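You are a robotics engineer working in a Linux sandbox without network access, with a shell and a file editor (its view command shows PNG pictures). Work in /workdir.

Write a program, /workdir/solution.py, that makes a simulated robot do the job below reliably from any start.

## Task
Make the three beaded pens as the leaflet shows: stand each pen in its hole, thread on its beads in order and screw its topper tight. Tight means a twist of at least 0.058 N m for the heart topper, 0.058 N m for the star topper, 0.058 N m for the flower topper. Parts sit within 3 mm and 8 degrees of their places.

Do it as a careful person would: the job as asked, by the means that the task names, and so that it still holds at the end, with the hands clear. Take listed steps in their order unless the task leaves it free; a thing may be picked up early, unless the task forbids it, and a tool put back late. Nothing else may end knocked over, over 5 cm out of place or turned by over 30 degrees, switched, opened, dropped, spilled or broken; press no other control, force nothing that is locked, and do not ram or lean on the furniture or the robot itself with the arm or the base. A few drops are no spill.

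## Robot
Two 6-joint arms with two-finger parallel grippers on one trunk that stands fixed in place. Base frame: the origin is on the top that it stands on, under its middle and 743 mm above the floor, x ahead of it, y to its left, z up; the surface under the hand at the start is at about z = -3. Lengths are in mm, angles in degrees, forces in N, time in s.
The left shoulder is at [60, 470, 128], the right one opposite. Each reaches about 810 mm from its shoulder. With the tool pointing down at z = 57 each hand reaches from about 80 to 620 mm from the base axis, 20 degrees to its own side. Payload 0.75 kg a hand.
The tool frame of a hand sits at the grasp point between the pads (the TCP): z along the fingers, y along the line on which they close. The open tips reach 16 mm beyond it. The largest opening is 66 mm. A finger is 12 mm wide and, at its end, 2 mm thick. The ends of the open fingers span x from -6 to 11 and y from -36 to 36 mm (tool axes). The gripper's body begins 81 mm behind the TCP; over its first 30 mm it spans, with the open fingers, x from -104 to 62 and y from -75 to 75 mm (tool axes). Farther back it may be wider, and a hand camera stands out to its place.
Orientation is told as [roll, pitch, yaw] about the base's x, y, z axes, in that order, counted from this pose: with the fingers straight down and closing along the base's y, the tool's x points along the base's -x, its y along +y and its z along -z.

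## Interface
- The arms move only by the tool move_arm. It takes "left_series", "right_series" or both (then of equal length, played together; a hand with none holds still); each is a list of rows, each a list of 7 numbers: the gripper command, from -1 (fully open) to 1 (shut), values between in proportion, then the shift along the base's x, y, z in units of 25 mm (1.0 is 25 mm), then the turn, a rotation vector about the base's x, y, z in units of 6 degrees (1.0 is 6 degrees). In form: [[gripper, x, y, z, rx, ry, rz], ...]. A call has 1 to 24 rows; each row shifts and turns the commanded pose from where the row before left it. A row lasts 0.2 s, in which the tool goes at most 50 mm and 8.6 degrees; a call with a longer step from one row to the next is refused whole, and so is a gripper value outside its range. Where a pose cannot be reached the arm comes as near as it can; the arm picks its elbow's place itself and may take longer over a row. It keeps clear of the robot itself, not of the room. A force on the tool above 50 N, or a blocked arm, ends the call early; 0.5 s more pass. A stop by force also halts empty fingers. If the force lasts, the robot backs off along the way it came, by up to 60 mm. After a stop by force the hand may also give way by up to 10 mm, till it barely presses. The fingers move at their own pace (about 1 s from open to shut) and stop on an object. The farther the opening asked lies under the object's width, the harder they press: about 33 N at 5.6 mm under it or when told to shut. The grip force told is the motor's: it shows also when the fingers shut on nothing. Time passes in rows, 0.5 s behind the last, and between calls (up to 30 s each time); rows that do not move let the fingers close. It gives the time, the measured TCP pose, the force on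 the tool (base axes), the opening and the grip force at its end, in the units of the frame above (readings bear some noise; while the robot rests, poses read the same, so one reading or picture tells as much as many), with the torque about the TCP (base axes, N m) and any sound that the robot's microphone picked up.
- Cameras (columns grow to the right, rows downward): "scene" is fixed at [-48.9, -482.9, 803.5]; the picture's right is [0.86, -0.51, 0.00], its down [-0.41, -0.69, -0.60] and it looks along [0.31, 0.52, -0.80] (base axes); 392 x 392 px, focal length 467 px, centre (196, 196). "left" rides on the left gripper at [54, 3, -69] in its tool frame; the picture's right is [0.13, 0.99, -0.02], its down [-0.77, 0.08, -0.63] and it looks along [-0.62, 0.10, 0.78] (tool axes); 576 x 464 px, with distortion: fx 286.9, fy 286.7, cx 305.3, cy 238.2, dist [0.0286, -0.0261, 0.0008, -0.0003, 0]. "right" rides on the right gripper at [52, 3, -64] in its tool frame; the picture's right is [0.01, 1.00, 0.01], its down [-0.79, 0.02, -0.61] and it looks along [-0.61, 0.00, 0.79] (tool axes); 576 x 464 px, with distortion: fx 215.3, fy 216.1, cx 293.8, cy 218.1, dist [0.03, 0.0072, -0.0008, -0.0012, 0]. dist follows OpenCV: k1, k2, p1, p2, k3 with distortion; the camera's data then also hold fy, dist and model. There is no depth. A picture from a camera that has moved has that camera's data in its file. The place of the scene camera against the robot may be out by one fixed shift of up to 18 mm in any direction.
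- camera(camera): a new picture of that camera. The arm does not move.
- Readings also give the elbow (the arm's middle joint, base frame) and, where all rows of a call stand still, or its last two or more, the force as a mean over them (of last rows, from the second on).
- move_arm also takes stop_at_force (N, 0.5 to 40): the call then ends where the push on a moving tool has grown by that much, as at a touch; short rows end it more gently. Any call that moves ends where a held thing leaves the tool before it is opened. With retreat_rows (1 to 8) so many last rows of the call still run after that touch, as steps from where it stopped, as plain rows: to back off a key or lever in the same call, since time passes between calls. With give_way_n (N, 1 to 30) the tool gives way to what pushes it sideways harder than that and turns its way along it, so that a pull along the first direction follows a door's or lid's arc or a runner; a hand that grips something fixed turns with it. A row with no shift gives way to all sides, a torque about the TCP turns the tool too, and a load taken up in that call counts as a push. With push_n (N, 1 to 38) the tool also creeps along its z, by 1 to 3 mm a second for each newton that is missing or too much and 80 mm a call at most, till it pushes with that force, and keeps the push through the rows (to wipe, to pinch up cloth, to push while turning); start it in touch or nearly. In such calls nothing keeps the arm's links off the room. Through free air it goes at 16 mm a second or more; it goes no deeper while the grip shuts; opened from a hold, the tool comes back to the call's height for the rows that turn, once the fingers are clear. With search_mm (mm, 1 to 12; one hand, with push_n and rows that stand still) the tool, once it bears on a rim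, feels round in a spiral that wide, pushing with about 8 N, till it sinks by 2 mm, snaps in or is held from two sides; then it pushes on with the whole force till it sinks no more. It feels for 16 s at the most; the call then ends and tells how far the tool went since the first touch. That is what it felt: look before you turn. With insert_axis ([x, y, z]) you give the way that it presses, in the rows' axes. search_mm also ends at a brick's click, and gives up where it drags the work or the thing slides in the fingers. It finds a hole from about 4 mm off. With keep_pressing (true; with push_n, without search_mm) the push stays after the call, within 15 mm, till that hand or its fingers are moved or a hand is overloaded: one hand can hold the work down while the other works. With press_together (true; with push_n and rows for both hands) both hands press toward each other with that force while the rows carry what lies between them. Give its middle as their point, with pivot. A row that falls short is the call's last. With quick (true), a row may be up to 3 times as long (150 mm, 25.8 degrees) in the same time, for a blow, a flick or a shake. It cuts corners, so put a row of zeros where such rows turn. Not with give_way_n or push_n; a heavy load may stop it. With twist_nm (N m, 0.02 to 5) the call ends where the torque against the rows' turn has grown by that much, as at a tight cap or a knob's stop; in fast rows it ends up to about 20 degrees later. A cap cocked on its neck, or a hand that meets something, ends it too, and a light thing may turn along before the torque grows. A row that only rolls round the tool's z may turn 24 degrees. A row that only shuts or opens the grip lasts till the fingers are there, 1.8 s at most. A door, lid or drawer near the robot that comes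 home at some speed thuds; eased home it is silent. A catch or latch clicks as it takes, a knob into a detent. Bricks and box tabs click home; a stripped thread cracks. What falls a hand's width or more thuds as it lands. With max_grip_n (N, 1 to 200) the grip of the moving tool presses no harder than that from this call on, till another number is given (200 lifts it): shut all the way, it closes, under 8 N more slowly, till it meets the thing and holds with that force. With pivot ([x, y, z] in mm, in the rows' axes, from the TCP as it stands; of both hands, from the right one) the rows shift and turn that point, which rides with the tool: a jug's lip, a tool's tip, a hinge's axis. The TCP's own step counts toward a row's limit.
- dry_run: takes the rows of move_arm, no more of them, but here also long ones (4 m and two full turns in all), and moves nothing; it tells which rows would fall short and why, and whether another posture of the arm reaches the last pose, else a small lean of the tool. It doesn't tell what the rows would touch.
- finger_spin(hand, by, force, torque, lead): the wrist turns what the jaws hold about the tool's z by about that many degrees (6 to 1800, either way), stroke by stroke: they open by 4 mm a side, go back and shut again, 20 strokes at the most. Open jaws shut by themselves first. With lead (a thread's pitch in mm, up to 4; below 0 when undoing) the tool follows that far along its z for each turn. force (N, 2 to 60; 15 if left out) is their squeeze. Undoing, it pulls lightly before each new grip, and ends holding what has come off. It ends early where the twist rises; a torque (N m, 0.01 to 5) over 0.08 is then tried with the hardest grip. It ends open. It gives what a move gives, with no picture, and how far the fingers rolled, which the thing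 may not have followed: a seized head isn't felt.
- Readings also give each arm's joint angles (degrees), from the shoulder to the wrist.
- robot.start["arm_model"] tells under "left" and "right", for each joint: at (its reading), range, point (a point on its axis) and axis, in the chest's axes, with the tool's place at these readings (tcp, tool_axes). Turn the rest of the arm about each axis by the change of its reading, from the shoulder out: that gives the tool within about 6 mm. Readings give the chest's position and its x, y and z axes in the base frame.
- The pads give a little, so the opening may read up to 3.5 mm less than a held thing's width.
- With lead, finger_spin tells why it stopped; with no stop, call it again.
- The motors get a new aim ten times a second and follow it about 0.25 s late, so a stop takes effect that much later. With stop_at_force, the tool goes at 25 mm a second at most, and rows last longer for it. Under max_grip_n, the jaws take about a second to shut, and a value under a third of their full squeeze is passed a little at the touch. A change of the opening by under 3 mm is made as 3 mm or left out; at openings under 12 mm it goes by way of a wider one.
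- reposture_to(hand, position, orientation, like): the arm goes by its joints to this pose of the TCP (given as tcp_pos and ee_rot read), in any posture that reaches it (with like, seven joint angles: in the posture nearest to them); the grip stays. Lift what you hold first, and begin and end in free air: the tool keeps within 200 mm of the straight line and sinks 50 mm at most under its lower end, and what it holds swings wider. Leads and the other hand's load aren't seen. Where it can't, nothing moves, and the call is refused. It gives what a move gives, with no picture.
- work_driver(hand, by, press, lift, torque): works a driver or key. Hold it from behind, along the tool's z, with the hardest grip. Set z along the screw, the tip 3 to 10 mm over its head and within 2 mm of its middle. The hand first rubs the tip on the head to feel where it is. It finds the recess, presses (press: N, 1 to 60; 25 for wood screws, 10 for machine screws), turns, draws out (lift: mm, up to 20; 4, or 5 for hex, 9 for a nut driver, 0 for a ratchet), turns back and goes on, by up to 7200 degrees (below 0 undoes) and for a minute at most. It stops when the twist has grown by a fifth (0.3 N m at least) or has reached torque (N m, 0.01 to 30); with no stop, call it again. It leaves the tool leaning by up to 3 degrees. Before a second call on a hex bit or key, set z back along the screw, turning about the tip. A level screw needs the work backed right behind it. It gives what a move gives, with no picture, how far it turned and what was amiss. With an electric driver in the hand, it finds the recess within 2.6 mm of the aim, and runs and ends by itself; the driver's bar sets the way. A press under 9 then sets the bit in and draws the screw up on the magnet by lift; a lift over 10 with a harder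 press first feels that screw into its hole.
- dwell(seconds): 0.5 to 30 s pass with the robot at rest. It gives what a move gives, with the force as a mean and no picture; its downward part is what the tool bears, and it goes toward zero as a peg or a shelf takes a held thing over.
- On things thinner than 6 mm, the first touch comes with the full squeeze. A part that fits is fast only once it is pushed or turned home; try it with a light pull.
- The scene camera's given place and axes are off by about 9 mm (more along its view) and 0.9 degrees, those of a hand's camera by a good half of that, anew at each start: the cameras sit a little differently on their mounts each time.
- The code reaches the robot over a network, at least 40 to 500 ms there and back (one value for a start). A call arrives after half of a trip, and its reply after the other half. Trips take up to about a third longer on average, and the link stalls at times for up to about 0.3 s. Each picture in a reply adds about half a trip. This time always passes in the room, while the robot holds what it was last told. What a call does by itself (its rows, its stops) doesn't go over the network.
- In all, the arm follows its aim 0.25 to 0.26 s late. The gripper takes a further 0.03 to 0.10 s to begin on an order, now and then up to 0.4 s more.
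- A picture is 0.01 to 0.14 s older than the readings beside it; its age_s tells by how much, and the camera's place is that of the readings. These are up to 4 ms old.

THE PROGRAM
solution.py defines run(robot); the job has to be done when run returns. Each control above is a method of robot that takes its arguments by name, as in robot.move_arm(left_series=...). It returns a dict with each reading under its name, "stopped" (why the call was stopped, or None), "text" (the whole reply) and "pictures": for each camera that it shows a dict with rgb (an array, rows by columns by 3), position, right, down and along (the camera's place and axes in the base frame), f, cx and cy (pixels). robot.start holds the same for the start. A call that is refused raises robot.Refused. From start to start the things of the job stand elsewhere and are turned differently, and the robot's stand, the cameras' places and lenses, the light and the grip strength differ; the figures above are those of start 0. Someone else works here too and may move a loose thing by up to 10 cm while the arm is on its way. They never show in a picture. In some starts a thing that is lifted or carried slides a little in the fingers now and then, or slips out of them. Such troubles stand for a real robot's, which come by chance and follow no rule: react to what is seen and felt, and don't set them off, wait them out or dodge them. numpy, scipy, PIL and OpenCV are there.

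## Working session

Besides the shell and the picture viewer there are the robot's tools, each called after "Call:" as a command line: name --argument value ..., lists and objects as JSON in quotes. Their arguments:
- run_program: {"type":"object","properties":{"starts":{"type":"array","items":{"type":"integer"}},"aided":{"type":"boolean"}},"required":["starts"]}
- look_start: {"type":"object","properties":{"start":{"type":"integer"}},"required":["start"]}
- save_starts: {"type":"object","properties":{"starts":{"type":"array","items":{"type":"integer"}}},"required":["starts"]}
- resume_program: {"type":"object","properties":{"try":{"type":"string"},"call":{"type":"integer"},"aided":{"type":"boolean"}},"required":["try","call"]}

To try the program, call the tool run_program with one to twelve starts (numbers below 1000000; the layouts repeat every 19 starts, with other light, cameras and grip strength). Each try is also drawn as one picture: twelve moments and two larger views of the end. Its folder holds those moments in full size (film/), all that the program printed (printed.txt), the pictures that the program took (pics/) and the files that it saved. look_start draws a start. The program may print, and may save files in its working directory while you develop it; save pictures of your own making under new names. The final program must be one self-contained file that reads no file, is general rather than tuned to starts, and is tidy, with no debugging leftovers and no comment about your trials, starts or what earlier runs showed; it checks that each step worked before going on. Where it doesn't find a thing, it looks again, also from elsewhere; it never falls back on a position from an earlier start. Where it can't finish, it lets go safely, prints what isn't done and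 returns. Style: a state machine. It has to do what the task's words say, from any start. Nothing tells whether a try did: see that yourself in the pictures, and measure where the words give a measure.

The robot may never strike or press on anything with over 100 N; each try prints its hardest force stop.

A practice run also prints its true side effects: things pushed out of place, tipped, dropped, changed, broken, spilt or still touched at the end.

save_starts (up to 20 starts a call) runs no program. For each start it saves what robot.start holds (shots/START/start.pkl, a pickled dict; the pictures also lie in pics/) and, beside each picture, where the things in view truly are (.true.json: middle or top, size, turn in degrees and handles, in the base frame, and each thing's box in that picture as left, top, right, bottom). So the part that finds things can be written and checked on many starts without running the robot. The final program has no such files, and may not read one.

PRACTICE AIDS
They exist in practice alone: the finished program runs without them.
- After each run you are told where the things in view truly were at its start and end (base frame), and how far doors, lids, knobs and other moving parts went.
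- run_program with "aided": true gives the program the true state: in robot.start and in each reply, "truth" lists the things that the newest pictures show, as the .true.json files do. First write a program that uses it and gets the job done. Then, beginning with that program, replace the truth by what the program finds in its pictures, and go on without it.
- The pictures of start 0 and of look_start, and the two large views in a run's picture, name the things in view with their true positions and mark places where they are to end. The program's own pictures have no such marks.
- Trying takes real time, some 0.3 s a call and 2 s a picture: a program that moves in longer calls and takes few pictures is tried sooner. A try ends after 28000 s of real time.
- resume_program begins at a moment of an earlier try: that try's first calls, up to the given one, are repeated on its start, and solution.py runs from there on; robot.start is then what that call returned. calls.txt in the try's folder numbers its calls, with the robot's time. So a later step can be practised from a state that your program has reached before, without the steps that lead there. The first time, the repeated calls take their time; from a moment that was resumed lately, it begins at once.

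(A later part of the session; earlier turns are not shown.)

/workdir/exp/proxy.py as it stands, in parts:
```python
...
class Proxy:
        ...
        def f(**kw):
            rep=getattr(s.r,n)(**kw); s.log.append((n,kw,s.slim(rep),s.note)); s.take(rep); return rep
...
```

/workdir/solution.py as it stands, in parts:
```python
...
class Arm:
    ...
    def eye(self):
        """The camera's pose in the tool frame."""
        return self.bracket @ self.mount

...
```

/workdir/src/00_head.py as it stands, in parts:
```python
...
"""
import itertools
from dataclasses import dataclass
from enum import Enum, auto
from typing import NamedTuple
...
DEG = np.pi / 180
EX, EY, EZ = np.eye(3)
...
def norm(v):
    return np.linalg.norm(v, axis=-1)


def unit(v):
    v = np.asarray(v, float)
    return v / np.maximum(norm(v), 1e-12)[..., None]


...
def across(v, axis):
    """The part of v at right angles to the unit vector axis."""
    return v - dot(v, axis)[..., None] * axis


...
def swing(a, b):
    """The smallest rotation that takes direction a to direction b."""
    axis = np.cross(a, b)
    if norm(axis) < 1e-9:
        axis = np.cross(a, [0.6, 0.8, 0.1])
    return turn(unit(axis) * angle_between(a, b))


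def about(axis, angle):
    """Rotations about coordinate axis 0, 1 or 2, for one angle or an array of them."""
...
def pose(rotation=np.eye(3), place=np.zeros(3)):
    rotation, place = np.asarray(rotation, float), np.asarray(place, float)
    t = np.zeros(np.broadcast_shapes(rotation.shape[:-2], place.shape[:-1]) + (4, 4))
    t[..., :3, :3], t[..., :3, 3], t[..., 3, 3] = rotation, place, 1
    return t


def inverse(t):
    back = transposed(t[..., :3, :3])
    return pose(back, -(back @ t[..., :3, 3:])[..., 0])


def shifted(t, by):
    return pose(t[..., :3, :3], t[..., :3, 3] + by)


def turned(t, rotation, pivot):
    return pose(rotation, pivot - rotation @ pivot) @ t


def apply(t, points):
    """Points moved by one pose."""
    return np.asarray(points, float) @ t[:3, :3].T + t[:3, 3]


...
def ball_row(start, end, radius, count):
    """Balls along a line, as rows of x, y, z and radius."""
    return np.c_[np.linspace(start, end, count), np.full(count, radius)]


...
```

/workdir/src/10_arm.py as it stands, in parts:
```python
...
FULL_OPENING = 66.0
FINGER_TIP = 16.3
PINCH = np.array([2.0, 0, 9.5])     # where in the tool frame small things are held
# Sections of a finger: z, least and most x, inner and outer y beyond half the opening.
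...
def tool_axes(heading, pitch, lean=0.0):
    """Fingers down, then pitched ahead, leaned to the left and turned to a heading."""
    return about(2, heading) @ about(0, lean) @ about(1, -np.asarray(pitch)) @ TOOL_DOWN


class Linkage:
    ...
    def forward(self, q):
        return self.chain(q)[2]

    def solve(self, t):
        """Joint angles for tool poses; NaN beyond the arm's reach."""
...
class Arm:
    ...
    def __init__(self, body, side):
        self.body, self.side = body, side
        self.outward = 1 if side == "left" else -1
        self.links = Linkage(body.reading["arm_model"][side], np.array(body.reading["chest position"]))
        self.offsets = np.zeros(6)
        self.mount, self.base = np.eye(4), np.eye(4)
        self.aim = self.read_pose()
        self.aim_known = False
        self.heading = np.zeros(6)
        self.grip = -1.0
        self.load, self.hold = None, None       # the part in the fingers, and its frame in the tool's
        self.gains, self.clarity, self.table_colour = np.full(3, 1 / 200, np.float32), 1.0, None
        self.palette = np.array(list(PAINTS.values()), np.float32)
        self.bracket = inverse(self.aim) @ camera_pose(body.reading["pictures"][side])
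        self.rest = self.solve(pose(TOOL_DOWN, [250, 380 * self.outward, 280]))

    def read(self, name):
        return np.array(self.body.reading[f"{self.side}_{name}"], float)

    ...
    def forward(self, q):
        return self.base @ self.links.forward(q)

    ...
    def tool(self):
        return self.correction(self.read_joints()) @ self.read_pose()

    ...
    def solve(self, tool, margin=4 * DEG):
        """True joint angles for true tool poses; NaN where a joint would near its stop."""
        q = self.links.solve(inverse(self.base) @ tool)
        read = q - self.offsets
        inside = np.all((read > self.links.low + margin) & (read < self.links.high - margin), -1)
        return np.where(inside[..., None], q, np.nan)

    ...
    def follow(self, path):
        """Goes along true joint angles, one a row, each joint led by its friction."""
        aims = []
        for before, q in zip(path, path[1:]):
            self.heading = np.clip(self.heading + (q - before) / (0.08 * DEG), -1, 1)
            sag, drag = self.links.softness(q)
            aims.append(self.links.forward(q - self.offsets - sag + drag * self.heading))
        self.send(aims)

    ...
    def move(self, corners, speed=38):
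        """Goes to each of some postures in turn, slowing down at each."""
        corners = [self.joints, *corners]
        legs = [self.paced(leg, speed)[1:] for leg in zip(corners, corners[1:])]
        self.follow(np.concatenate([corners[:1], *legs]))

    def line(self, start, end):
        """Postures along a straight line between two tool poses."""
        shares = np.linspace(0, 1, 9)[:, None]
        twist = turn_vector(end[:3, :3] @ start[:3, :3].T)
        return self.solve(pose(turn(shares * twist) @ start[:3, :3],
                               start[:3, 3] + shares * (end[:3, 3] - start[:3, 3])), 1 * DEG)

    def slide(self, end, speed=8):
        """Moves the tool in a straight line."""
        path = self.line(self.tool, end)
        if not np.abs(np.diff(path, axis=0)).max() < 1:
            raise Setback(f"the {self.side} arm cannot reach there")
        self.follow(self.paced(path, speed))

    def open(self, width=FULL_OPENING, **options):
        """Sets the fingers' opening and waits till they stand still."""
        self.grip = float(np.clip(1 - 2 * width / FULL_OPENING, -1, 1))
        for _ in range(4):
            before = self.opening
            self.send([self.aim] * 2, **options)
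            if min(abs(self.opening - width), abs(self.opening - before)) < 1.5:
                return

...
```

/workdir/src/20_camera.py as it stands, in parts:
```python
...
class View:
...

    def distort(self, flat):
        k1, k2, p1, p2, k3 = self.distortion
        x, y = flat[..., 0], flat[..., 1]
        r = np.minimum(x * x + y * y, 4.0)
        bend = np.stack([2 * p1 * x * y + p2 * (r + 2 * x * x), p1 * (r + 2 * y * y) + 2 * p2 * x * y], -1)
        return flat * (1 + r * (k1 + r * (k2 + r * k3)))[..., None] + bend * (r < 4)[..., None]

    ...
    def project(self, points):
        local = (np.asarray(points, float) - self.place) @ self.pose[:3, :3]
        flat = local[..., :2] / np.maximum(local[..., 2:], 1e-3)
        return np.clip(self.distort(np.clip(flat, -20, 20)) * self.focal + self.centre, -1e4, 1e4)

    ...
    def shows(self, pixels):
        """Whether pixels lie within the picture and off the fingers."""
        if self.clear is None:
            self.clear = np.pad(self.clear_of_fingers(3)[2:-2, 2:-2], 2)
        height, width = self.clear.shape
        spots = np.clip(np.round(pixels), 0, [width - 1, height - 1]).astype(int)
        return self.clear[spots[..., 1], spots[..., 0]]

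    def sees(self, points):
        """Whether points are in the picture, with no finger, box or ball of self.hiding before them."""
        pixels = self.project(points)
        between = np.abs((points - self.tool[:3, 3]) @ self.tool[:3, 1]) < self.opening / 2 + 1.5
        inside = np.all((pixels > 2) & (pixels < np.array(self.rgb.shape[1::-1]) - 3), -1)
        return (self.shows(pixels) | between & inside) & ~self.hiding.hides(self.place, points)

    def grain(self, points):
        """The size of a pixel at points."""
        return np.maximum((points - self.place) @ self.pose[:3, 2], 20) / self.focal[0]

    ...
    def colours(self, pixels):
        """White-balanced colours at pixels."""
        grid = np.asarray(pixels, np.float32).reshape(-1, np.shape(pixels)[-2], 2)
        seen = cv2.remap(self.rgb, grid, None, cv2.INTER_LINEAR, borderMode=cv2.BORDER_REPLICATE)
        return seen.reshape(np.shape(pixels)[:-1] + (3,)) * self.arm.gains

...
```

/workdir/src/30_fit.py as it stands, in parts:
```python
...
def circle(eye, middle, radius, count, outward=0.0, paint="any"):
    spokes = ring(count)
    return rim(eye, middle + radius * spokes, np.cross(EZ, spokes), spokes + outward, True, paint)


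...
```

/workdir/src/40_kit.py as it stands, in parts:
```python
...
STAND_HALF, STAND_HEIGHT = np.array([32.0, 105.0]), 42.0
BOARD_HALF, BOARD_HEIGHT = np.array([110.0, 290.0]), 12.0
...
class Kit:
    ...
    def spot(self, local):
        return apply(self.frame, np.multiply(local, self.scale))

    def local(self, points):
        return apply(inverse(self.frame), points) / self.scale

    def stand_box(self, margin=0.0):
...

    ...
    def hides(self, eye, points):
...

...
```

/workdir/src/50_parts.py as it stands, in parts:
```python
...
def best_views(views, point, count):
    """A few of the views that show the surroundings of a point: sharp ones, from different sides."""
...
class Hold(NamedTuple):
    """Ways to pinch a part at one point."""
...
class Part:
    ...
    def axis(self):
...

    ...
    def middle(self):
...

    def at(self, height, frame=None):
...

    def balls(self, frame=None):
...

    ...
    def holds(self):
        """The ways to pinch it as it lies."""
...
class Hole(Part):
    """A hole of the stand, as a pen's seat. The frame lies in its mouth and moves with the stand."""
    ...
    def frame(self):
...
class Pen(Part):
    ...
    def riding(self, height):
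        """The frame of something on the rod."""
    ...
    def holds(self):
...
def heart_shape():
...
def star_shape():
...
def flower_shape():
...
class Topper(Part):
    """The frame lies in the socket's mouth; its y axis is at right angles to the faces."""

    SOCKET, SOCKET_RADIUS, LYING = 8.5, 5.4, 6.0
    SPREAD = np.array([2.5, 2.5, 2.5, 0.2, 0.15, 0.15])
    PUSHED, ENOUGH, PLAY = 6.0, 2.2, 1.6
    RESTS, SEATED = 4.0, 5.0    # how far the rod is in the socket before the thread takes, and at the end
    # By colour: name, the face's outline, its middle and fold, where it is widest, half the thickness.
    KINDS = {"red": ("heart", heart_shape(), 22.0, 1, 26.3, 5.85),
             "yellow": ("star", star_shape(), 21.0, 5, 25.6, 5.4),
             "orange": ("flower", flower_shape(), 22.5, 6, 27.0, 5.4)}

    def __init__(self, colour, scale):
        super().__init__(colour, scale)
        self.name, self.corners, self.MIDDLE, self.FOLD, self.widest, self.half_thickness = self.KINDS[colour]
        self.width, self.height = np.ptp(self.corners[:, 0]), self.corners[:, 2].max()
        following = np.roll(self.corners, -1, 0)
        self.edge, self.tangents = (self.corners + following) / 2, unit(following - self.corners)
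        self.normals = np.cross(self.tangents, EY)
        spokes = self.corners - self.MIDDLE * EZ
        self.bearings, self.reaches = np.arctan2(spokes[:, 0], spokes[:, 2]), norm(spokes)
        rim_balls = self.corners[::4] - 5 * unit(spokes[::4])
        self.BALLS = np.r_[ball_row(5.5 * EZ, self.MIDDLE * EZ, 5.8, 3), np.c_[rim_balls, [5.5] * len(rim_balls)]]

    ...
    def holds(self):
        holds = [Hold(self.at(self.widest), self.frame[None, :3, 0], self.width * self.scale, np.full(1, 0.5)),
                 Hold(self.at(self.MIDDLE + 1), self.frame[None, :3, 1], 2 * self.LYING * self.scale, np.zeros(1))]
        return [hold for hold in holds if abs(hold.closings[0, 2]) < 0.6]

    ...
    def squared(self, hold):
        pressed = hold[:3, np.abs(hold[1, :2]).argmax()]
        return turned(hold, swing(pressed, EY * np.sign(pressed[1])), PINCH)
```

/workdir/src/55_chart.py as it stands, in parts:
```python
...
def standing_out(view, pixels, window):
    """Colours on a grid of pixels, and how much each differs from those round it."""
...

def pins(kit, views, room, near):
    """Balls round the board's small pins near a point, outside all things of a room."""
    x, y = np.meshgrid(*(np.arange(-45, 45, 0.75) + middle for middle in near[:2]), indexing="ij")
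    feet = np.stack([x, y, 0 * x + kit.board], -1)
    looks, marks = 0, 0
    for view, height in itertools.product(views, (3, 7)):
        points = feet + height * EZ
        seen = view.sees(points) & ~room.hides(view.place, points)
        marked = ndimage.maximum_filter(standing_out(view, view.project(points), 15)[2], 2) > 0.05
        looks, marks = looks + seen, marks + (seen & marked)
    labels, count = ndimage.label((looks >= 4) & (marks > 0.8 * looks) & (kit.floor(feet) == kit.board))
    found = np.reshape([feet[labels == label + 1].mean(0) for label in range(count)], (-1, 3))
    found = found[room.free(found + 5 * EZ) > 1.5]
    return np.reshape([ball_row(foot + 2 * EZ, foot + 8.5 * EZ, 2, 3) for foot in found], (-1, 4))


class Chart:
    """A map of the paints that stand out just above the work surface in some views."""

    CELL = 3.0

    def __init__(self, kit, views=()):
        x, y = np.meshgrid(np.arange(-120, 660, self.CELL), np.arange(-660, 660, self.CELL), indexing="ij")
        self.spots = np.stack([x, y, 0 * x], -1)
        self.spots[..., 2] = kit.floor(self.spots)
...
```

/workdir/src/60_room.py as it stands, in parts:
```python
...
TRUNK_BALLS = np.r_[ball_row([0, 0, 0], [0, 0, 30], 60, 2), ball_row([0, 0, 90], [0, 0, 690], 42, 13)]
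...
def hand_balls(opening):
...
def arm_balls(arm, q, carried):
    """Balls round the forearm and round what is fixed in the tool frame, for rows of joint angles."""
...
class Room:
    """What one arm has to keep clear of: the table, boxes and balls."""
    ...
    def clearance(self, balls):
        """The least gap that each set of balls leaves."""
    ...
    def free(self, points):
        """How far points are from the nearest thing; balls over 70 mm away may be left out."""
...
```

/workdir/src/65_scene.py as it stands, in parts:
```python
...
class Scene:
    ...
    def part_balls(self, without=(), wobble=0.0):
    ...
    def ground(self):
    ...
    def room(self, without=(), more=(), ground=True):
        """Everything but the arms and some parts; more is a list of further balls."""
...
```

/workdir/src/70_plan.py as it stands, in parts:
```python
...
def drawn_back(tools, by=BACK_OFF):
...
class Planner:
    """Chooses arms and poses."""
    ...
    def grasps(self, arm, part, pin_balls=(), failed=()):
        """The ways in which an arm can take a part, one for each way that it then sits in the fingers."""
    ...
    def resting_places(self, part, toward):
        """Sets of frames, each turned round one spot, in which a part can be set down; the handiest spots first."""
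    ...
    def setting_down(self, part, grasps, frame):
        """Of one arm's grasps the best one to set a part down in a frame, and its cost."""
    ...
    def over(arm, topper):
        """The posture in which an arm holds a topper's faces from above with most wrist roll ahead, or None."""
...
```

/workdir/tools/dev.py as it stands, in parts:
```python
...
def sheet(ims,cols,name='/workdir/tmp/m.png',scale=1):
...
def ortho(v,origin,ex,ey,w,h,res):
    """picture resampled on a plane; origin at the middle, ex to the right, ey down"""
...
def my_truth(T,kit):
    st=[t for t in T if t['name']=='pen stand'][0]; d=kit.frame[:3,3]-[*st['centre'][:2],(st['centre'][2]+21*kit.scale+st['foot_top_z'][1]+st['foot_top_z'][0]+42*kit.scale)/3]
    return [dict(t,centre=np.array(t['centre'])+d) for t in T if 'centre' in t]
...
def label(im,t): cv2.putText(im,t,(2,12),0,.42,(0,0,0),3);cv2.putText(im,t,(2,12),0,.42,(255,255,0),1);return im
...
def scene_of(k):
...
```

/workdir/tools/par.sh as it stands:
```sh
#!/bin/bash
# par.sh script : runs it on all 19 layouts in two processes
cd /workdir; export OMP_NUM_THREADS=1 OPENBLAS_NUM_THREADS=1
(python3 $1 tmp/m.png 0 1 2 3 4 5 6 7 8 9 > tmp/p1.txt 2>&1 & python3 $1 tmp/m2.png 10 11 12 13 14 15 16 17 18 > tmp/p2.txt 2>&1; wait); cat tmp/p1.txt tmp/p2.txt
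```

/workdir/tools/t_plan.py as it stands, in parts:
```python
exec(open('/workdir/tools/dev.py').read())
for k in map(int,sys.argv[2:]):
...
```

```bash
cd /workdir && cat > tmp/a.py <<'E'
exec(open('/workdir/tools/dev.py').read())
for k,name in ((1,'star'),(1,'flower'),(3,'flower'),(5,'heart'),(7,'star'),(13,'flower'),(16,'star'),(18,'flower')):
    sc,rec,V,T=scene_of(k); pl=Planner(sc)
    part=[p for p in sc.parts if str(p)==name+' topper'][0]
    G=[pl.grasps(a,part) for a in sc.arms]
    h=[r[4] for r in rec].index(part.colour)
    print(k,name,'h',h,part.middle.round(),'ax',part.axis.round(2),'y',part.frame[:3,1].round(2),[len(g) for g in G],'stand',sc.kit.frame[:3,3].round(),[t['yaw'] for t in T if t['name']=='pen stand'])
    places=list(itertools.islice(pl.resting_places(part,sc.arms[0]),8))
    print('   places',[(len(f),f[0,:3,3].round().tolist()) for f in places[:4]])
    for g in G:
        if g and places: print('   ',[round(pl.setting_down(part,g,f)[1],1) for f in places[0]])
E
python3 tmp/a.py
```

```text
1 star h 1 [77. 34.  3.] ax [-0.23  0.97  0.  ] y [-0.01 -0.    1.  ] [0, 0] stand [310. -61.  49.] [-92.0]
   places [(12, [145.0, 116.0, 3.0]), (12, [340.0, 236.0, 3.0]), (12, [115.0, 56.0, 3.0]), (12, [160.0, 176.0, 3.0])]
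1 flower h 2 [ 180. -307.    3.] ax [-0.46 -0.89 -0.  ] y [ 0.03 -0.02  1.  ] [0, 0] stand [310. -61.  49.] [-92.0]
   places [(12, [165.0, 154.0, 3.0]), (12, [345.0, 274.0, 3.0]), (12, [165.0, 94.0, 3.0]), (12, [120.0, 199.0, 3.0])]
3 flower h 2 [190. -33.   4.] ax [ 0.09  1.   -0.01] y [-0.01  0.01  1.  ] [0, 0] stand [315.   6.  54.] [-86.0]
   places [(12, [123.0, 112.0, 4.0]), (12, [378.0, 322.0, 4.0]), (12, [108.0, 52.0, 4.0]), (12, [123.0, 172.0, 4.0])]
5 heart h 0 [290.  67.   9.] ax [ 0.43 -0.9   0.  ] y [-0.  0.  1.] [0, 0] stand [353.  71.  46.] [-85.0]
   places [(12, [130.0, 155.0, -3.0]), (12, [175.0, 110.0, -3.0]), (12, [145.0, 215.0, -3.0]), (12, [115.0, 95.0, -3.0])]
7 star h 1 [211.  36.  17.] ax [0.07 1.   0.01] y [-0.   -0.01  1.  ] [0, 0] stand [279. -20.  53.] [-85.0]
   places [(12, [109.0, 99.0, 5.0]), (12, [364.0, 294.0, 5.0]), (12, [124.0, 39.0, 5.0]), (12, [424.0, 324.0, 5.0])]
13 flower h 2 [ 259. -111.   13.] ax [ 0.18  0.98 -0.  ] y [-0.01  0.    1.  ] [2, 14] stand [328. -95.  46.] [-89.0]
   places [(12, [136.0, 114.0, 1.0]), (12, [316.0, 219.0, 1.0]), (12, [256.0, 204.0, 1.0]), (12, [181.0, 174.0, 1.0])]
    [np.float64(5.4), np.float64(5.4), np.float64(5.5), np.float64(5.6), np.float64(5.7), np.float64(5.8), np.float64(5.8), np.float64(6.0), np.float64(5.8), np.float64(5.8), np.float64(5.7), np.float64(5.6)]
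    [np.float64(3.1), np.float64(3.4), np.float64(4.1), inf, inf, np.float64(5.5), np.float64(5.2), np.float64(5.4), np.float64(6.3), inf, np.float64(5.8), np.float64(3.9)]
16 star h 1 [176.  91.  -0.] ax [0.82 0.57 0.01] y [-0.02  0.    1.  ] [0, 0] stand [305.  -5.  47.] [-91.0]
   places [(12, [123.0, 123.0, -0.0]), (12, [348.0, 303.0, -0.0]), (12, [108.0, 63.0, -0.0]), (12, [123.0, 183.0, -0.0])]
18 flower h 2 [180. -15.  10.] ax [-0.49 -0.86 -0.16] y [-0.47  0.1   0.88] [0, 0] stand [309.  39.  54.] [-96.0]
   places [(12, [182.0, 200.0, 4.0]), (12, [422.0, 380.0, 4.0]), (12, [122.0, 215.0, 4.0]), (12, [362.0, 395.0, 4.0])]
```

```bash
cd /workdir && cat > tmp/a.py <<'E'
exec(open('/workdir/tools/dev.py').read())
ims=[]
for k,name in ((1,'star'),(1,'flower'),(3,'flower'),(5,'heart'),(7,'star'),(13,'flower'),(16,'star'),(18,'flower')):
    sc,rec,V,T=scene_of(k); pl=Planner(sc)
    part=[p for p in sc.parts if str(p)==name+' topper'][0]
    for v in best_views(V,part.middle,3):
        im=ortho(v,part.middle,-EY,-EX,110,110,0.5)
        ims.append(label(im,'%d %s'%(k,name)))
sheet(ims,6)
E
python3 tmp/a.py
```

```text
(no output)
```

View /workdir/tmp/m.png

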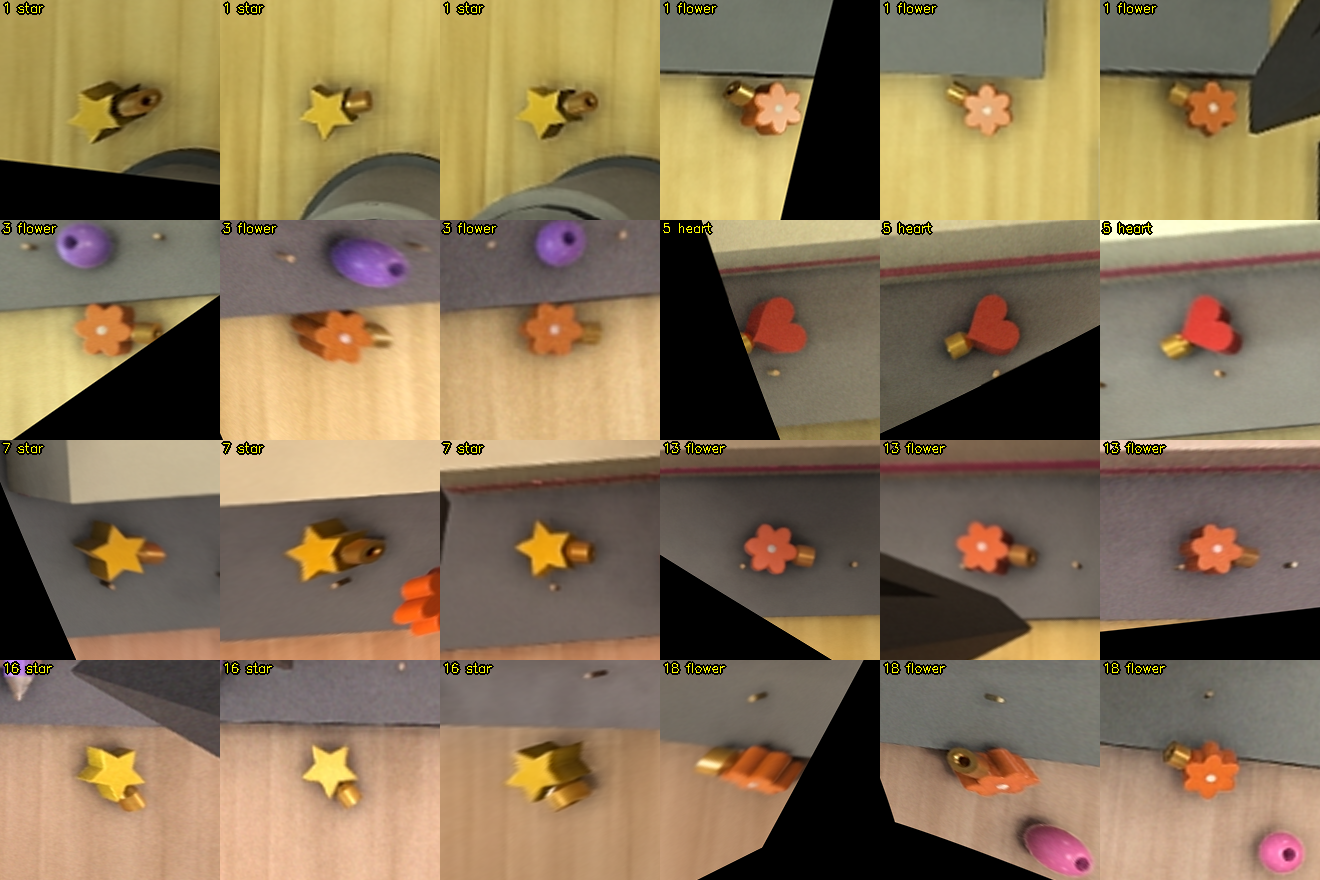

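```bash
cd /workdir && python3 - <<'E'
import re
p='src/50_parts.py';s=open(p).read()
old=s[s.index("    # By colour: name, the face's outline"):s.index("        following = np.roll(self.corners")]
new='''    # By colour: name, the face's outline, its middle and fold, half the thickness, and the lines
    # between opposite tips as their slant in degrees and their distance from the middle.
    KINDS = {"red": ("heart", heart_shape(), 22.0, 1, 5.85, [(0, 4.3), (90, 0)]),
             "yellow": ("star", star_shape(), 21.0, 5, 5.4, [(0, 4.6), (90, 0), (144, 4.6), (-144, 4.6)]),
             "orange": ("flower", flower_shape(), 22.5, 6, 5.4, [(0, 4.5), (90, 0), (30, 0), (-30, 0)])}

    def __init__(self, colour, scale):
        super().__init__(colour, scale)
        self.name, self.corners, self.MIDDLE, self.FOLD, self.half_thickness, self.chords = self.KINDS[colour]
'''
s=s.replace(old,new)
old=s[s.index("        holds = [Hold(self.at(self.widest)"):s.index("        return [hold for hold in holds if abs")]
new='''        holds = [Hold(self.at(self.MIDDLE + 1), self.frame[None, :3, 1], 2 * self.LYING * self.scale, np.zeros(1))]
        for slant, distance in self.chords:
            chord = pose(about(1, slant * DEG), self.MIDDLE * EZ) @ pose(place=distance * EZ)
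            tips = apply(inverse(chord), np.r_[self.corners, [[0, 0, 0]]])
            reach = tips[np.abs(tips[:, 2]) < 5, 0]
            point = apply(self.frame, apply(chord, EX * (reach.min() + reach.max()) / 2) * self.scale)
            holds.append(Hold(point, (self.frame @ chord)[None, :3, 0], np.ptp(reach) * self.scale,
                              np.full(1, 2.0 if slant else 0.5)))
'''
s=s.replace(old,new)
old=s[s.index("        pressed = hold[:3, np.abs"):]
new='''        face = hold[:3, 1]
        return turned(hold, swing(face, EY * face[1] if abs(face[1]) > 0.7 else across(face, EY)), PINCH)
'''
s=s.replace(old,new)
open(p,'w').write(s)
E
cat > tmp/a.py <<'E'
exec(open('/workdir/tools/dev.py').read())
for c in TOPPER_COLOURS:
    t=Topper(c,1.0);t.frame=pose(about(0,90*DEG));print(c,[(h.point.round(1),round(h.width,1)) for h in t.holds()])
for k in range(19):
    sc,rec,V,T=scene_of(k); print(k,[Hole(sc.kit,h).frame[:2,3].round().tolist() for h in range(3)],round(sc.kit.scale,2),[t['yaw'] for t in T if t['name']=='pen stand'])
E
python3 tmp/a.py; tools/par.sh tools/t_plan.py
```

```text
red [(array([  0. , -26.3,   0. ]), np.float64(27.2)), (array([  0. , -16.3,   0. ]), np.float64(32.6))]
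yellow [(array([ -0. , -25.6,   0. ]), np.float64(28.2)), (array([  0. , -17.9,   0. ]), np.float64(35.8)), (array([  2.7, -17.3,   0. ]), np.float64(28.2)), (array([ -2.7, -17.3,   0. ]), np.float64(28.2))]
orange [(array([ -0., -27.,   0.]), np.float64(24.0)), (array([  0. , -17.9,   0. ]), np.float64(35.8)), (array([ -0. , -22.5,   0. ]), np.float64(26.7)), (array([  0. , -22.5,   0. ]), np.float64(26.7))]
0 [[338.0, 35.0], [335.0, -37.0], [333.0, -109.0]] 1.06 [-92.0]
1 [[313.0, 3.0], [310.0, -61.0], [308.0, -126.0]] 0.95 [-92.0]
2 [[231.0, 24.0], [225.0, -41.0], [220.0, -107.0]] 0.97 [-94.0]
3 [[310.0, 76.0], [315.0, 6.0], [321.0, -65.0]] 1.04 [-86.0]
4 [[274.0, 152.0], [277.0, 87.0], [279.0, 23.0]] 0.95 [-88.0]
5 [[347.0, 141.0], [353.0, 71.0], [359.0, 1.0]] 1.03 [-85.0]
6 [[335.0, 89.0], [336.0, 20.0], [338.0, -49.0]] 1.01 [-88.0]
7 [[274.0, 49.0], [279.0, -20.0], [283.0, -88.0]] 1.01 [-85.0]
8 [[324.0, 62.0], [325.0, -12.0], [327.0, -85.0]] 1.08 [-89.0]
9 [[314.0, 97.0], [316.0, 28.0], [318.0, -42.0]] 1.02 [-89.0]
10 [[351.0, 106.0], [350.0, 36.0], [348.0, -34.0]] 1.03 [-92.0]
11 [[352.0, 47.0], [353.0, -20.0], [354.0, -87.0]] 0.98 [-89.0]
12 [[313.0, 88.0], [316.0, 22.0], [318.0, -44.0]] 0.97 [-88.0]
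13 [[326.0, -32.0], [328.0, -95.0], [329.0, -159.0]] 0.94 [-89.0]
14 [[296.0, 103.0], [292.0, 37.0], [288.0, -28.0]] 0.96 [-94.0]
15 [[267.0, 54.0], [273.0, -13.0], [279.0, -79.0]] 0.98 [-85.0]
16 [[306.0, 62.0], [305.0, -5.0], [304.0, -71.0]] 0.98 [-91.0]
17 [[294.0, 25.0], [290.0, -45.0], [286.0, -115.0]] 1.04 [-93.0]
18 [[316.0, 110.0], [309.0, 39.0], [301.0, -31.0]] 1.04 [-96.0]
0 4s             r2.9 <l p54 [-56  78 -76] t0.0> l2.8 <r p54 [-56  78 -76] t0.0> r2.9 <r p54 [-60  52 -91] t0.0>
1 6s             l2.9 <l p61 [-59  89 -65] t0.0> **inf[right 3.3 [ 159. -141.    3.] 3s] <r p61 [-78  51 -68] t0.0> **inf[None 0s] <r p61 [-70  55 -81] t0.0>
2 5s             r3.2 <l p54 [54 82 66] t0.0> r4.6 <r p54 [51 93 68] t0.0> r2.7 **SCREW
3 7s             l3.2 <l p54 [-57  74 -81] t0.0> l3.9 <l p54 [-57  76 -70] t0.0> **inf[right 3.3 [ 279. -193.   16.] 3s] <r p54 [-57  72 -80] t0.0>
4 4s             l3.8 <l p54 [-59  49 -95] t0.0> l3.2 <l p54 [-68  43 -82] t0.0> r1.2 <l p61 [-91  43 -57] t0.0>
5 5s             **inf[left 3.1 [120. 125.  -3.] 1s] <l p68 [-78  54 -79] t0.0> l2.5 <l p54 [-57  70 -83] t0.0> r2.7 <l p54 [56 77 72] t3.5>
6 4s             r2.6 <l p54 [-59  61 -85] t0.0> l2.9 <l p54 [-57  76 -73] t0.0> r2.6 <r p54 [-59  68 -78] t0.0>
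7 8s             l3.0 <l p82 [-113   61  142] t0.0> r9.4[right 3.2 [ 122. -123.    5.] 4s] <r p54 [-69  49 -72] t0.0> r0.7 <r p54 [-61  54 -84] t0.0>
8 3s             r2.7 <l p54 [-58  71 -79] t0.0> l2.8 <r p54 [-57  76 -72] t0.0> r3.8 <r p54 [-59  62 -85] t0.0>
9 4s             r2.7 <l p54 [-58  63 -85] t0.0> l2.7 <l p54 [-55  78 -73] t0.0> r5.0 <r p54 [-55  79 -75] t0.0>
10 3s             **inf[right 3.8 [199. 187.  -1.] 0s] <l p61 [-66  62 -82] t0.0> l3.2 <l p54 [-56  77 -77] t0.0> r2.9 <r p54 [-56  77 -76] t0.0>
11 3s             r3.2 <l p61 [-68  68 -72] t0.0> r2.9 <r p61 [-64  77 -69] t0.0> l2.7 <r p54 [-59  60 -86] t0.0>
12 3s             l3.0 <l p61 [-74  52 -74] t0.0> l3.6 <l p61 [-74  59 -65] t0.0> r3.5 <r p61 [-62  82 -71] t0.0>
13 5s             r2.8 <r p61 [-63  80 -70] t0.0> r3.2 <r p61 [-68  63 -78] t0.0> r7.0[right 3.1 [ 169. -136.    1.] 1s] <r p75 [-85  59 105] t0.0>
14 4s             r2.8 <l p54 [-62  54 -85] t0.0> l3.0 <l p54 [-69  49 -74] t0.0> r3.6 <r p54 [-70  49 -73] t0.0>
15 5s             r3.3 <l p61 [-87  45 -62] t0.0> r3.4 <r p54 [-72  49 -68] t0.0> r2.7 <r p54 [-65  52 -79] t0.0>
16 7s             r3.2 <l p61 [-77  52 -69] t0.0> **inf[right 3.6 [ 127. -155.   -0.] 3s] <r p61 [-84  49 -59] t0.0> r2.4 <r p54 [-61  61 -79] t0.0>
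17 5s             r5.0 <l p61 [-81  51 -63] t0.0> l5.0 <r p54 [-68  49 -75] t0.0> r2.4 <r p61 [-76  45 -77] t0.0>
18 4s             r2.3 <l p54 [-57  65 -88] t0.0> l2.9 <l p54 [-55  80 -74] t0.0> r5.9 <r p54 [-64  59 -74] t0.0>
```

```bash
cd /workdir && python3 - <<'E'
import re
p='src/50_parts.py';s=open(p).read()
old=s[s.index("    # By colour: name, the face's outline"):s.index("        self.width, self.height = np.ptp") if "        self.width, self.height = np.ptp" in s else s.index("        following = np.roll(self.corners")]
new='''    # By colour: name, the face's outline, its middle and fold, and half the thickness.
    KINDS = {"red": ("heart", heart_shape(), 22.0, 1, 5.85),
             "yellow": ("star", star_shape(), 21.0, 5, 5.4),
             "orange": ("flower", flower_shape(), 22.5, 6, 5.4)}

    def __init__(self, colour, scale):
        super().__init__(colour, scale)
        self.name, self.corners, self.MIDDLE, self.FOLD, self.half_thickness = self.KINDS[colour]
'''
s=s.replace(old,new)
old=s[s.index("        for slant, distance in self.chords:"):s.index("        return [hold for hold in holds if abs")]
new='''        corners = np.r_[self.corners, np.outer(np.linspace(-1, 1, 7), self.SOCKET_RADIUS * EX)]
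        for slant, distance in itertools.product(np.arange(-75, 91, 15) * DEG, (-4.5, 0, 4.5)):
            chord = pose(about(1, slant), self.MIDDLE * EZ) @ pose(place=distance * EZ)
            along, _, aside = apply(inverse(chord), corners).T
            along, aside = along[np.abs(aside) < 9], aside[np.abs(aside) < 9]
            touches = [aside[np.abs(along - end) < 0.25] for end in (along.min(), along.max())]
            off_line = max(max(touch.min(), -touch.max(), 0) for touch in touches)
            if off_line < 2.8:
                point = apply(self.frame, apply(chord, EX * (along.min() + along.max()) / 2) * self.scale)
                holds.append(Hold(point, (self.frame @ chord)[None, :3, 0], np.ptp(along) * self.scale,
                                  np.full(1, (2.0 if slant else 0.5) + 0.6 * off_line)))
'''
s=s.replace(old,new)
open(p,'w').write(s)
E
cat > tmp/a.py <<'E'
exec(open('/workdir/tools/dev.py').read())
ims=[]
for c in TOPPER_COLOURS:
    t=Topper(c,1.0);t.frame=pose(about(0,90*DEG))
    for h in t.holds():
        im=np.full((170,170,3),255,np.uint8);f=lambda p:np.int32(np.array(p)[...,:2]*3.6+[85,150])
        cv2.fillPoly(im,[f(apply(t.frame,t.corners))],(200,100,0));cv2.fillPoly(im,[f(apply(t.frame,[[-5.4,0,0],[5.4,0,0],[5.4,0,9],[-5.4,0,9]]))],(150,150,0))
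        d=h.closings[0];n=np.cross(d,EZ)
        for s in(1,-1): cv2.line(im,tuple(f(h.point+s*d*h.width/2+5*n).tolist()),tuple(f(h.point+s*d*h.width/2-5*n).tolist()),(0,0,0),2)
        ims.append(label(im,'%.1f %.1f'%(h.width,h.costs[0])))
sheet(ims,8)
E
python3 tmp/a.py
```

```text
(no output)
```

View /workdir/tmp/m.png

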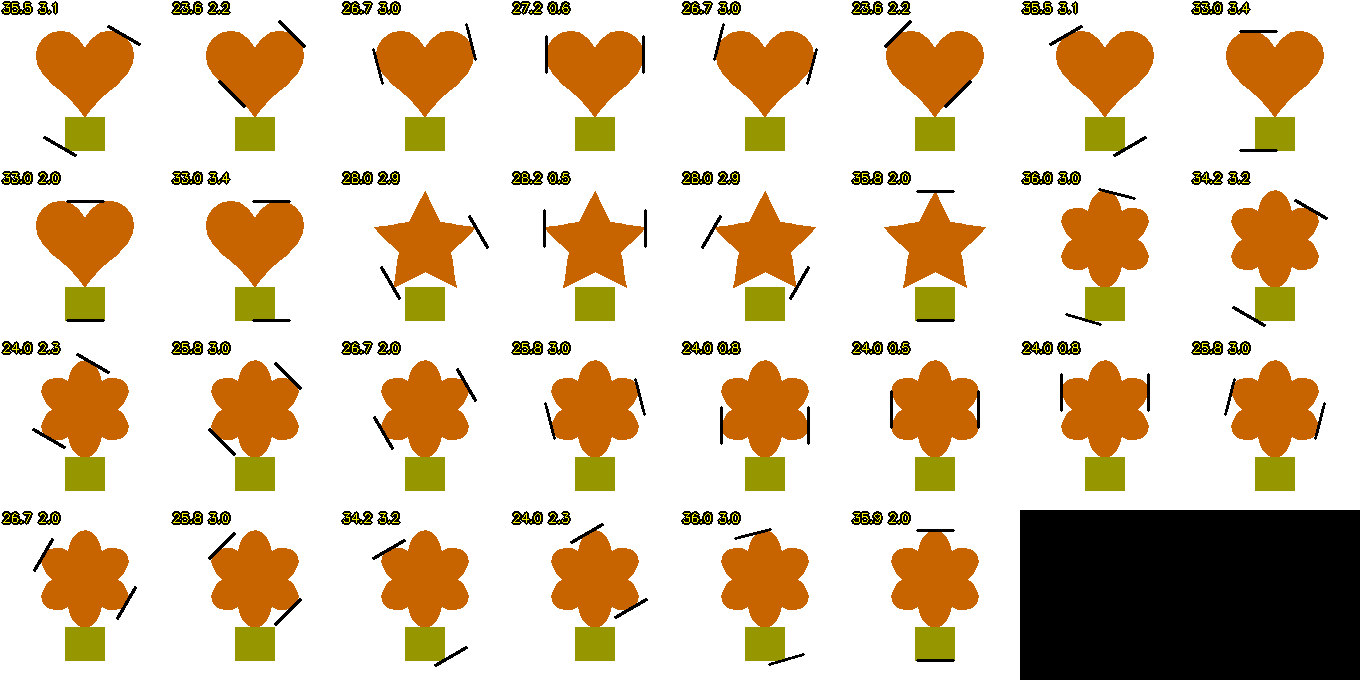

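```bash
cd /workdir && cat > tmp/a.py <<'E'
exec(open('/workdir/tools/dev.py').read())
sc,rec,V,T=scene_of(2); pl=Planner(sc); used=[]
def get(kind,c):
    p=[p for p in sc.parts if isinstance(p,kind) and p.colour==c and p not in used][0]; used.append(p); return p
pens=[get(Pen,r[0]) for r in rec]
for h,pen in enumerate(pens):
    pen.fitted_in=Hole(sc.kit,h); pen.beads=[get(Bead,c) for c in rec[h][1:4]]; pen.put(shifted(pen.fitted_in.frame,-36*EZ*pen.scale))
    for b in pen.beads: b.fitted_in=pen
topper=get(Topper,rec[2][4]); topper.frame=pen.riding(138); topper.fitted_in=pen
holder,turner=sc.arms
print(np.degrees(holder.links.low),np.degrees(holder.links.high),holder.links.hand,holder.links.upper,holder.links.fore)
headings, pitches, rolls, heights = np.array(list(itertools.product(np.arange(0, 360, 5) * DEG, np.arange(40, 97, 7) * DEG, (0, np.pi), (20, 28)))).T
axes = tool_axes(headings, pitches) @ about(2, rolls)
tools = pose(axes, pen.at(Hole.DEPTH + heights[:, None]) - axes @ (PINCH - 3 * EZ))
above=pl.over(turner,topper)
swept = arm_balls(turner, above + np.outer(np.arange(0, 360, 30) * DEG, np.eye(6)[5]), hand_balls(46))
q = holder.solve(np.array([tools, drawn_back(tools)]))
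ok=np.flatnonzero(np.isfinite(q).all((0,2)))
B=arm_balls(holder,q[:,ok],hand_balls(34))
G=np.array([r.clearance(B).min(0) for r in (Room(balls=[swept[swept[..., 3] > 8]]),Room(balls=[TRUNK_BALLS]),Room(balls=sc.part_balls([pen],3)),Room(boxes=[sc.kit.stand_box()]),sc.ground(),Room(boxes=sc.boxes))]).T
for i in np.argsort(-G.min(1))[:25]: k=ok[i];print(np.degrees([headings[k],pitches[k],rolls[k]]),heights[k],np.degrees(q[0,k]).round(),G[i].round(),np.ptp(q[:,k],axis=0).max().round(2))
E
python3 tmp/a.py
```

```text
[-175.   -104.     11.23 -175.      8.   -175.  ] [175.  70. 178. 175. 126. 175.] 199.8132628230669 305.91001945016444 299.99839999573334
[210.  61. 180.] 28.0 [57. 59. 42. 61. 87. 79.] [16. inf -1. 19. 17. 12.] 0.09
[210.  68. 180.] 28.0 [56. 61. 42. 67. 89. 76.] [28. inf -1. 17. -1.  1.] 0.08
[210.  68.   0.] 20.0 [  56.   61.   42.   67.   88. -104.] [-1. inf -2. 10. 30. 14.] 0.08
[210.  61. 180.] 20.0 [57. 59. 42. 61. 87. 78.] [ 23. 167.  -2.  11.  10.   8.] 0.09
[210.  54. 180.] 28.0 [58. 57. 40. 54. 87. 83.] [  7. 168.  -2.  18.  35.  24.] 0.09
[210.  54. 180.] 20.0 [58. 58. 41. 54. 86. 82.] [ 15. 167.  -3.  10.  28.  21.] 0.09
[315.  82.   0.] 20.0 [  88.   39.   99. -124.   54.  146.] [ 34.  -3.  -3.  -3.   6. 160.] 0.14
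[215.  68.   0.] 28.0 [  56.   55.   52.   69.   82. -106.] [-4. inf -4. 18. 37. 28.] 0.07
[210.  68.   0.] 28.0 [  56.   60.   42.   67.   89. -103.] [-4. inf -0. 18. 37. 17.] 0.08
[210.  75.   0.] 28.0 [  55.   63.   42.   74.   90. -106.] [14. inf -0. 15. 25. -4.] 0.08
[215.  75.   0.] 28.0 [  55.   58.   53.   76.   85. -110.] [14. inf -5. 14. 25.  6.] 0.07
[215.  68. 180.] 28.0 [56. 56. 52. 69. 82. 73.] [27. inf -5. 17. -4.  9.] 0.07
[215.  75.   0.] 20.0 [  55.   58.   53.   76.   84. -110.] [16. inf -5.  6. 18.  2.] 0.07
[215.  68.   0.] 20.0 [  56.   56.   52.   69.   82. -107.] [-2. inf -5. 10. 30. 24.] 0.07
[315.  82.   0.] 28.0 [  88.   38.   99. -123.   54.  145.] [ 31.  -1.  -5.   5.  14. 164.] 0.14
[215.  61. 180.] 28.0 [57. 54. 51. 62. 81. 77.] [16. inf -5. 19. 15. 20.] 0.08
[315.  68.   0.] 28.0 [  87.   33.   96. -104.   40.  126.] [ -4.  -6.  -5.  18.  37. 164.] 0.13
[315.  68. 180.] 28.0 [  87.   33.   97. -104.   40.  -53.] [ 27.  -5.  -6.  17.  -4. 164.] 0.13
[215.  61. 180.] 20.0 [57. 54. 52. 62. 80. 77.] [23. inf -6. 11.  7. 16.] 0.08
[315.  75.   0.] 28.0 [  87.   35.   98. -115.   46.  137.] [ 14.  -6.  -6.  14.  25. 164.] 0.13
[215.  54. 180.] 28.0 [58. 53. 50. 55. 80. 82.] [ 7. inf -6. 18. 33. 33.] 0.08
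[210.  47. 180.] 20.0 [60. 57. 39. 47. 86. 85.] [  1. 166.  -6.  10.  45.  35.] 0.1
[315.  75.   0.] 20.0 [  87.   36.   98. -116.   46.  138.] [ 16.  -6.  -6.   6.  18. 160.] 0.13
[315.  68.   0.] 20.0 [  87.   34.   97. -105.   40.  127.] [ -2.  -4.  -6.  10.  30. 161.] 0.13
[315.  89.   0.] 28.0 [  88.   41.   99. -129.   61.  150.] [ 48.  -6.  -3.  -3.   2. 164.] 0.14
```

```bash
cd /workdir && python3 - <<'E'
def sub(p,old,new,count=1):
    s=open(p).read(); assert old in s,(p,old); open(p,'w').write(s.replace(old,new,count))
sub('src/00_head.py','from dataclasses import dataclass\n','')
sub('src/00_head.py','import itertools\n','import copy\nimport itertools\n')
# ---- arm
p='src/10_arm.py'
sub(p,'''        self.heading = np.zeros(6)
        self.grip = -1.0
        self.load, self.hold = None, None       # the part in the fingers, and its frame in the tool's
''','''        self.heading, self.trim = np.zeros(6), np.zeros(6)
        self.grip = -1.0
        self.load, self.hold = None, None       # the part in the fingers, and its frame in the tool's
        self.way_out = None                     # the shift that takes the hand out of a tight place
''')
sub(p,'aims.append(self.links.forward(q - self.offsets - sag + drag * self.heading))','aims.append(self.links.forward(q + self.trim - self.offsets - sag + drag * self.heading))')
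sub(p,'''        corners = [self.joints, *corners]
''','''        corners, self.trim = [self.joints, *corners], np.zeros(6)
''')
sub(p,'''    def open(self, width=FULL_OPENING''','''    def miss(self, goal):
        return norm(goal[:3, 3] - self.tool[:3, 3])

    def settle(self, goal, tolerance=0.7):
        """Comes down on a pose, and again with trimmed joints as long as the tool ends off it."""
        self.slide(goal, 4)
        for _ in range(3):
            if not tolerance < self.miss(goal) < 4:
                return
            self.trim = self.trim + 0.7 * (self.solve(goal, 0) - self.joints)
            self.slide(shifted(goal, 7 * EZ), 4)
            self.slide(goal, 2)

    def let_go(self):
        """Opens the fingers a little if they press on something."""
        self.load = None
        if self.grip > 0.99:
            self.open(self.opening + RELEASE)

    def withdraw(self):
        """Leaves a tight place, with its load if it has one."""
        way_out, self.way_out = self.way_out, None
        if way_out is not None:
            if not self.load:
                self.let_go()
            self.slide(shifted(self.tool, way_out))

    def open(self, width=FULL_OPENING''')
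sub(p,'FINGER_TIP = 16.3\n','RELEASE = 14.0                      # how far the fingers open to let go\nFINGER_TIP = 16.3\n')
# ---- view
p='src/20_camera.py'
sub(p,'''    def distort(self, flat):''','''    def amended(self, shift=np.zeros(3), balls=()):
        """The same view, taken from a slightly different place or with more balls in its way."""
        view = copy.copy(self)
        view.pose, view.tool, view.place = shifted(self.pose, shift), shifted(self.tool, shift), self.place + shift
        view.hiding = copy.copy(self.hiding)
        view.hiding.balls = np.concatenate([self.hiding.balls, *balls])
        return view

    def distort(self, flat):''')
# ---- chart
p='src/55_chart.py'
s=open(p).read()
old=s[s.index('def pins('):s.index('class Chart')]
new='''def pin_balls(feet):
    return np.reshape([ball_row(foot + 2 * EZ, foot + 8.5 * EZ, 2, 3) for foot in feet], (-1, 4))


def bare_pins(kit, views, room):
    """The feet of the board's small pins, where they stand clear of all things of a room."""
    x, y = np.meshgrid(*(np.arange(10 - half, half - 10, 0.75) for half in BOARD_HALF), indexing="ij")
    feet = kit.spot(np.stack([x, y, 0 * x - STAND_HEIGHT], -1))
    looks, marks = 0, 0
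    for view, height in itertools.product(views, (3, 7)):
        points = feet + height * EZ
        hidden = cv2.resize(room.hides(view.place, points[::4, ::4]).astype(np.float32), x.shape[::-1]) > 0
        seen = view.sees(points) & ~hidden & (view.grain(points) < 1.6)
        marked = ndimage.maximum_filter(standing_out(view, view.project(points), 15)[2], 2) > 0.05
        looks, marks = looks + seen, marks + (seen & marked)
    labels, count = ndimage.label((looks >= 8) & (marks > 0.75 * looks))
    found = np.reshape([feet[labels == label + 1].mean(0) for label in range(count)], (-1, 3))
    return found[room.free(found + 5 * EZ) > 3.5]


'''
open(p,'w').write(s.replace(old,new))
sub(p,'[:6]:','[:14]:')
E
cat > tools/t_pins.py <<'E'
exec(open('/workdir/tools/dev.py').read())
ims=[]
for k in map(int,sys.argv[2:]):
    sc,rec,V,T=scene_of(k); t0=time.time(); kit=sc.kit
    F=bare_pins(kit,V,Room(boxes=[kit.stand_box(1)],balls=sc.part_balls()+sc.balls[4:]))
    print(k,len(F),'%.1fs'%(time.time()-t0))
    x,y=np.meshgrid(np.arange(120,-120,-1.),np.arange(300,-300,-1.),indexing='ij');P=kit.spot(np.stack([x,y,0*x-38],-1));tot,w=0,1e-12
    for v in V:
        px=v.project(P);wt=(v.shows(px)*(unit(v.place-P)[...,2]**2/v.grain(P))**10)[...,None];tot=tot+v.colours(px)*wt;w=w+wt
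    im=(tot/w*220).clip(0,255).astype(np.uint8)
    for f in kit.local(F): cv2.circle(im,(int(300-f[1]),int(120-f[0])),7,(0,255,0),1)
    ims.append(label(im,str(k)))
sheet(ims,2,sys.argv[1])
E
python3 tools/t_pins.py tmp/m.png 0 1 3 5 7 13 16 18
```

```text
0 16 6.0s
1 19 6.0s
3 27 5.9s
5 16 6.0s
7 19 5.9s
13 11 5.7s
16 26 5.8s
18 19 5.8s
```

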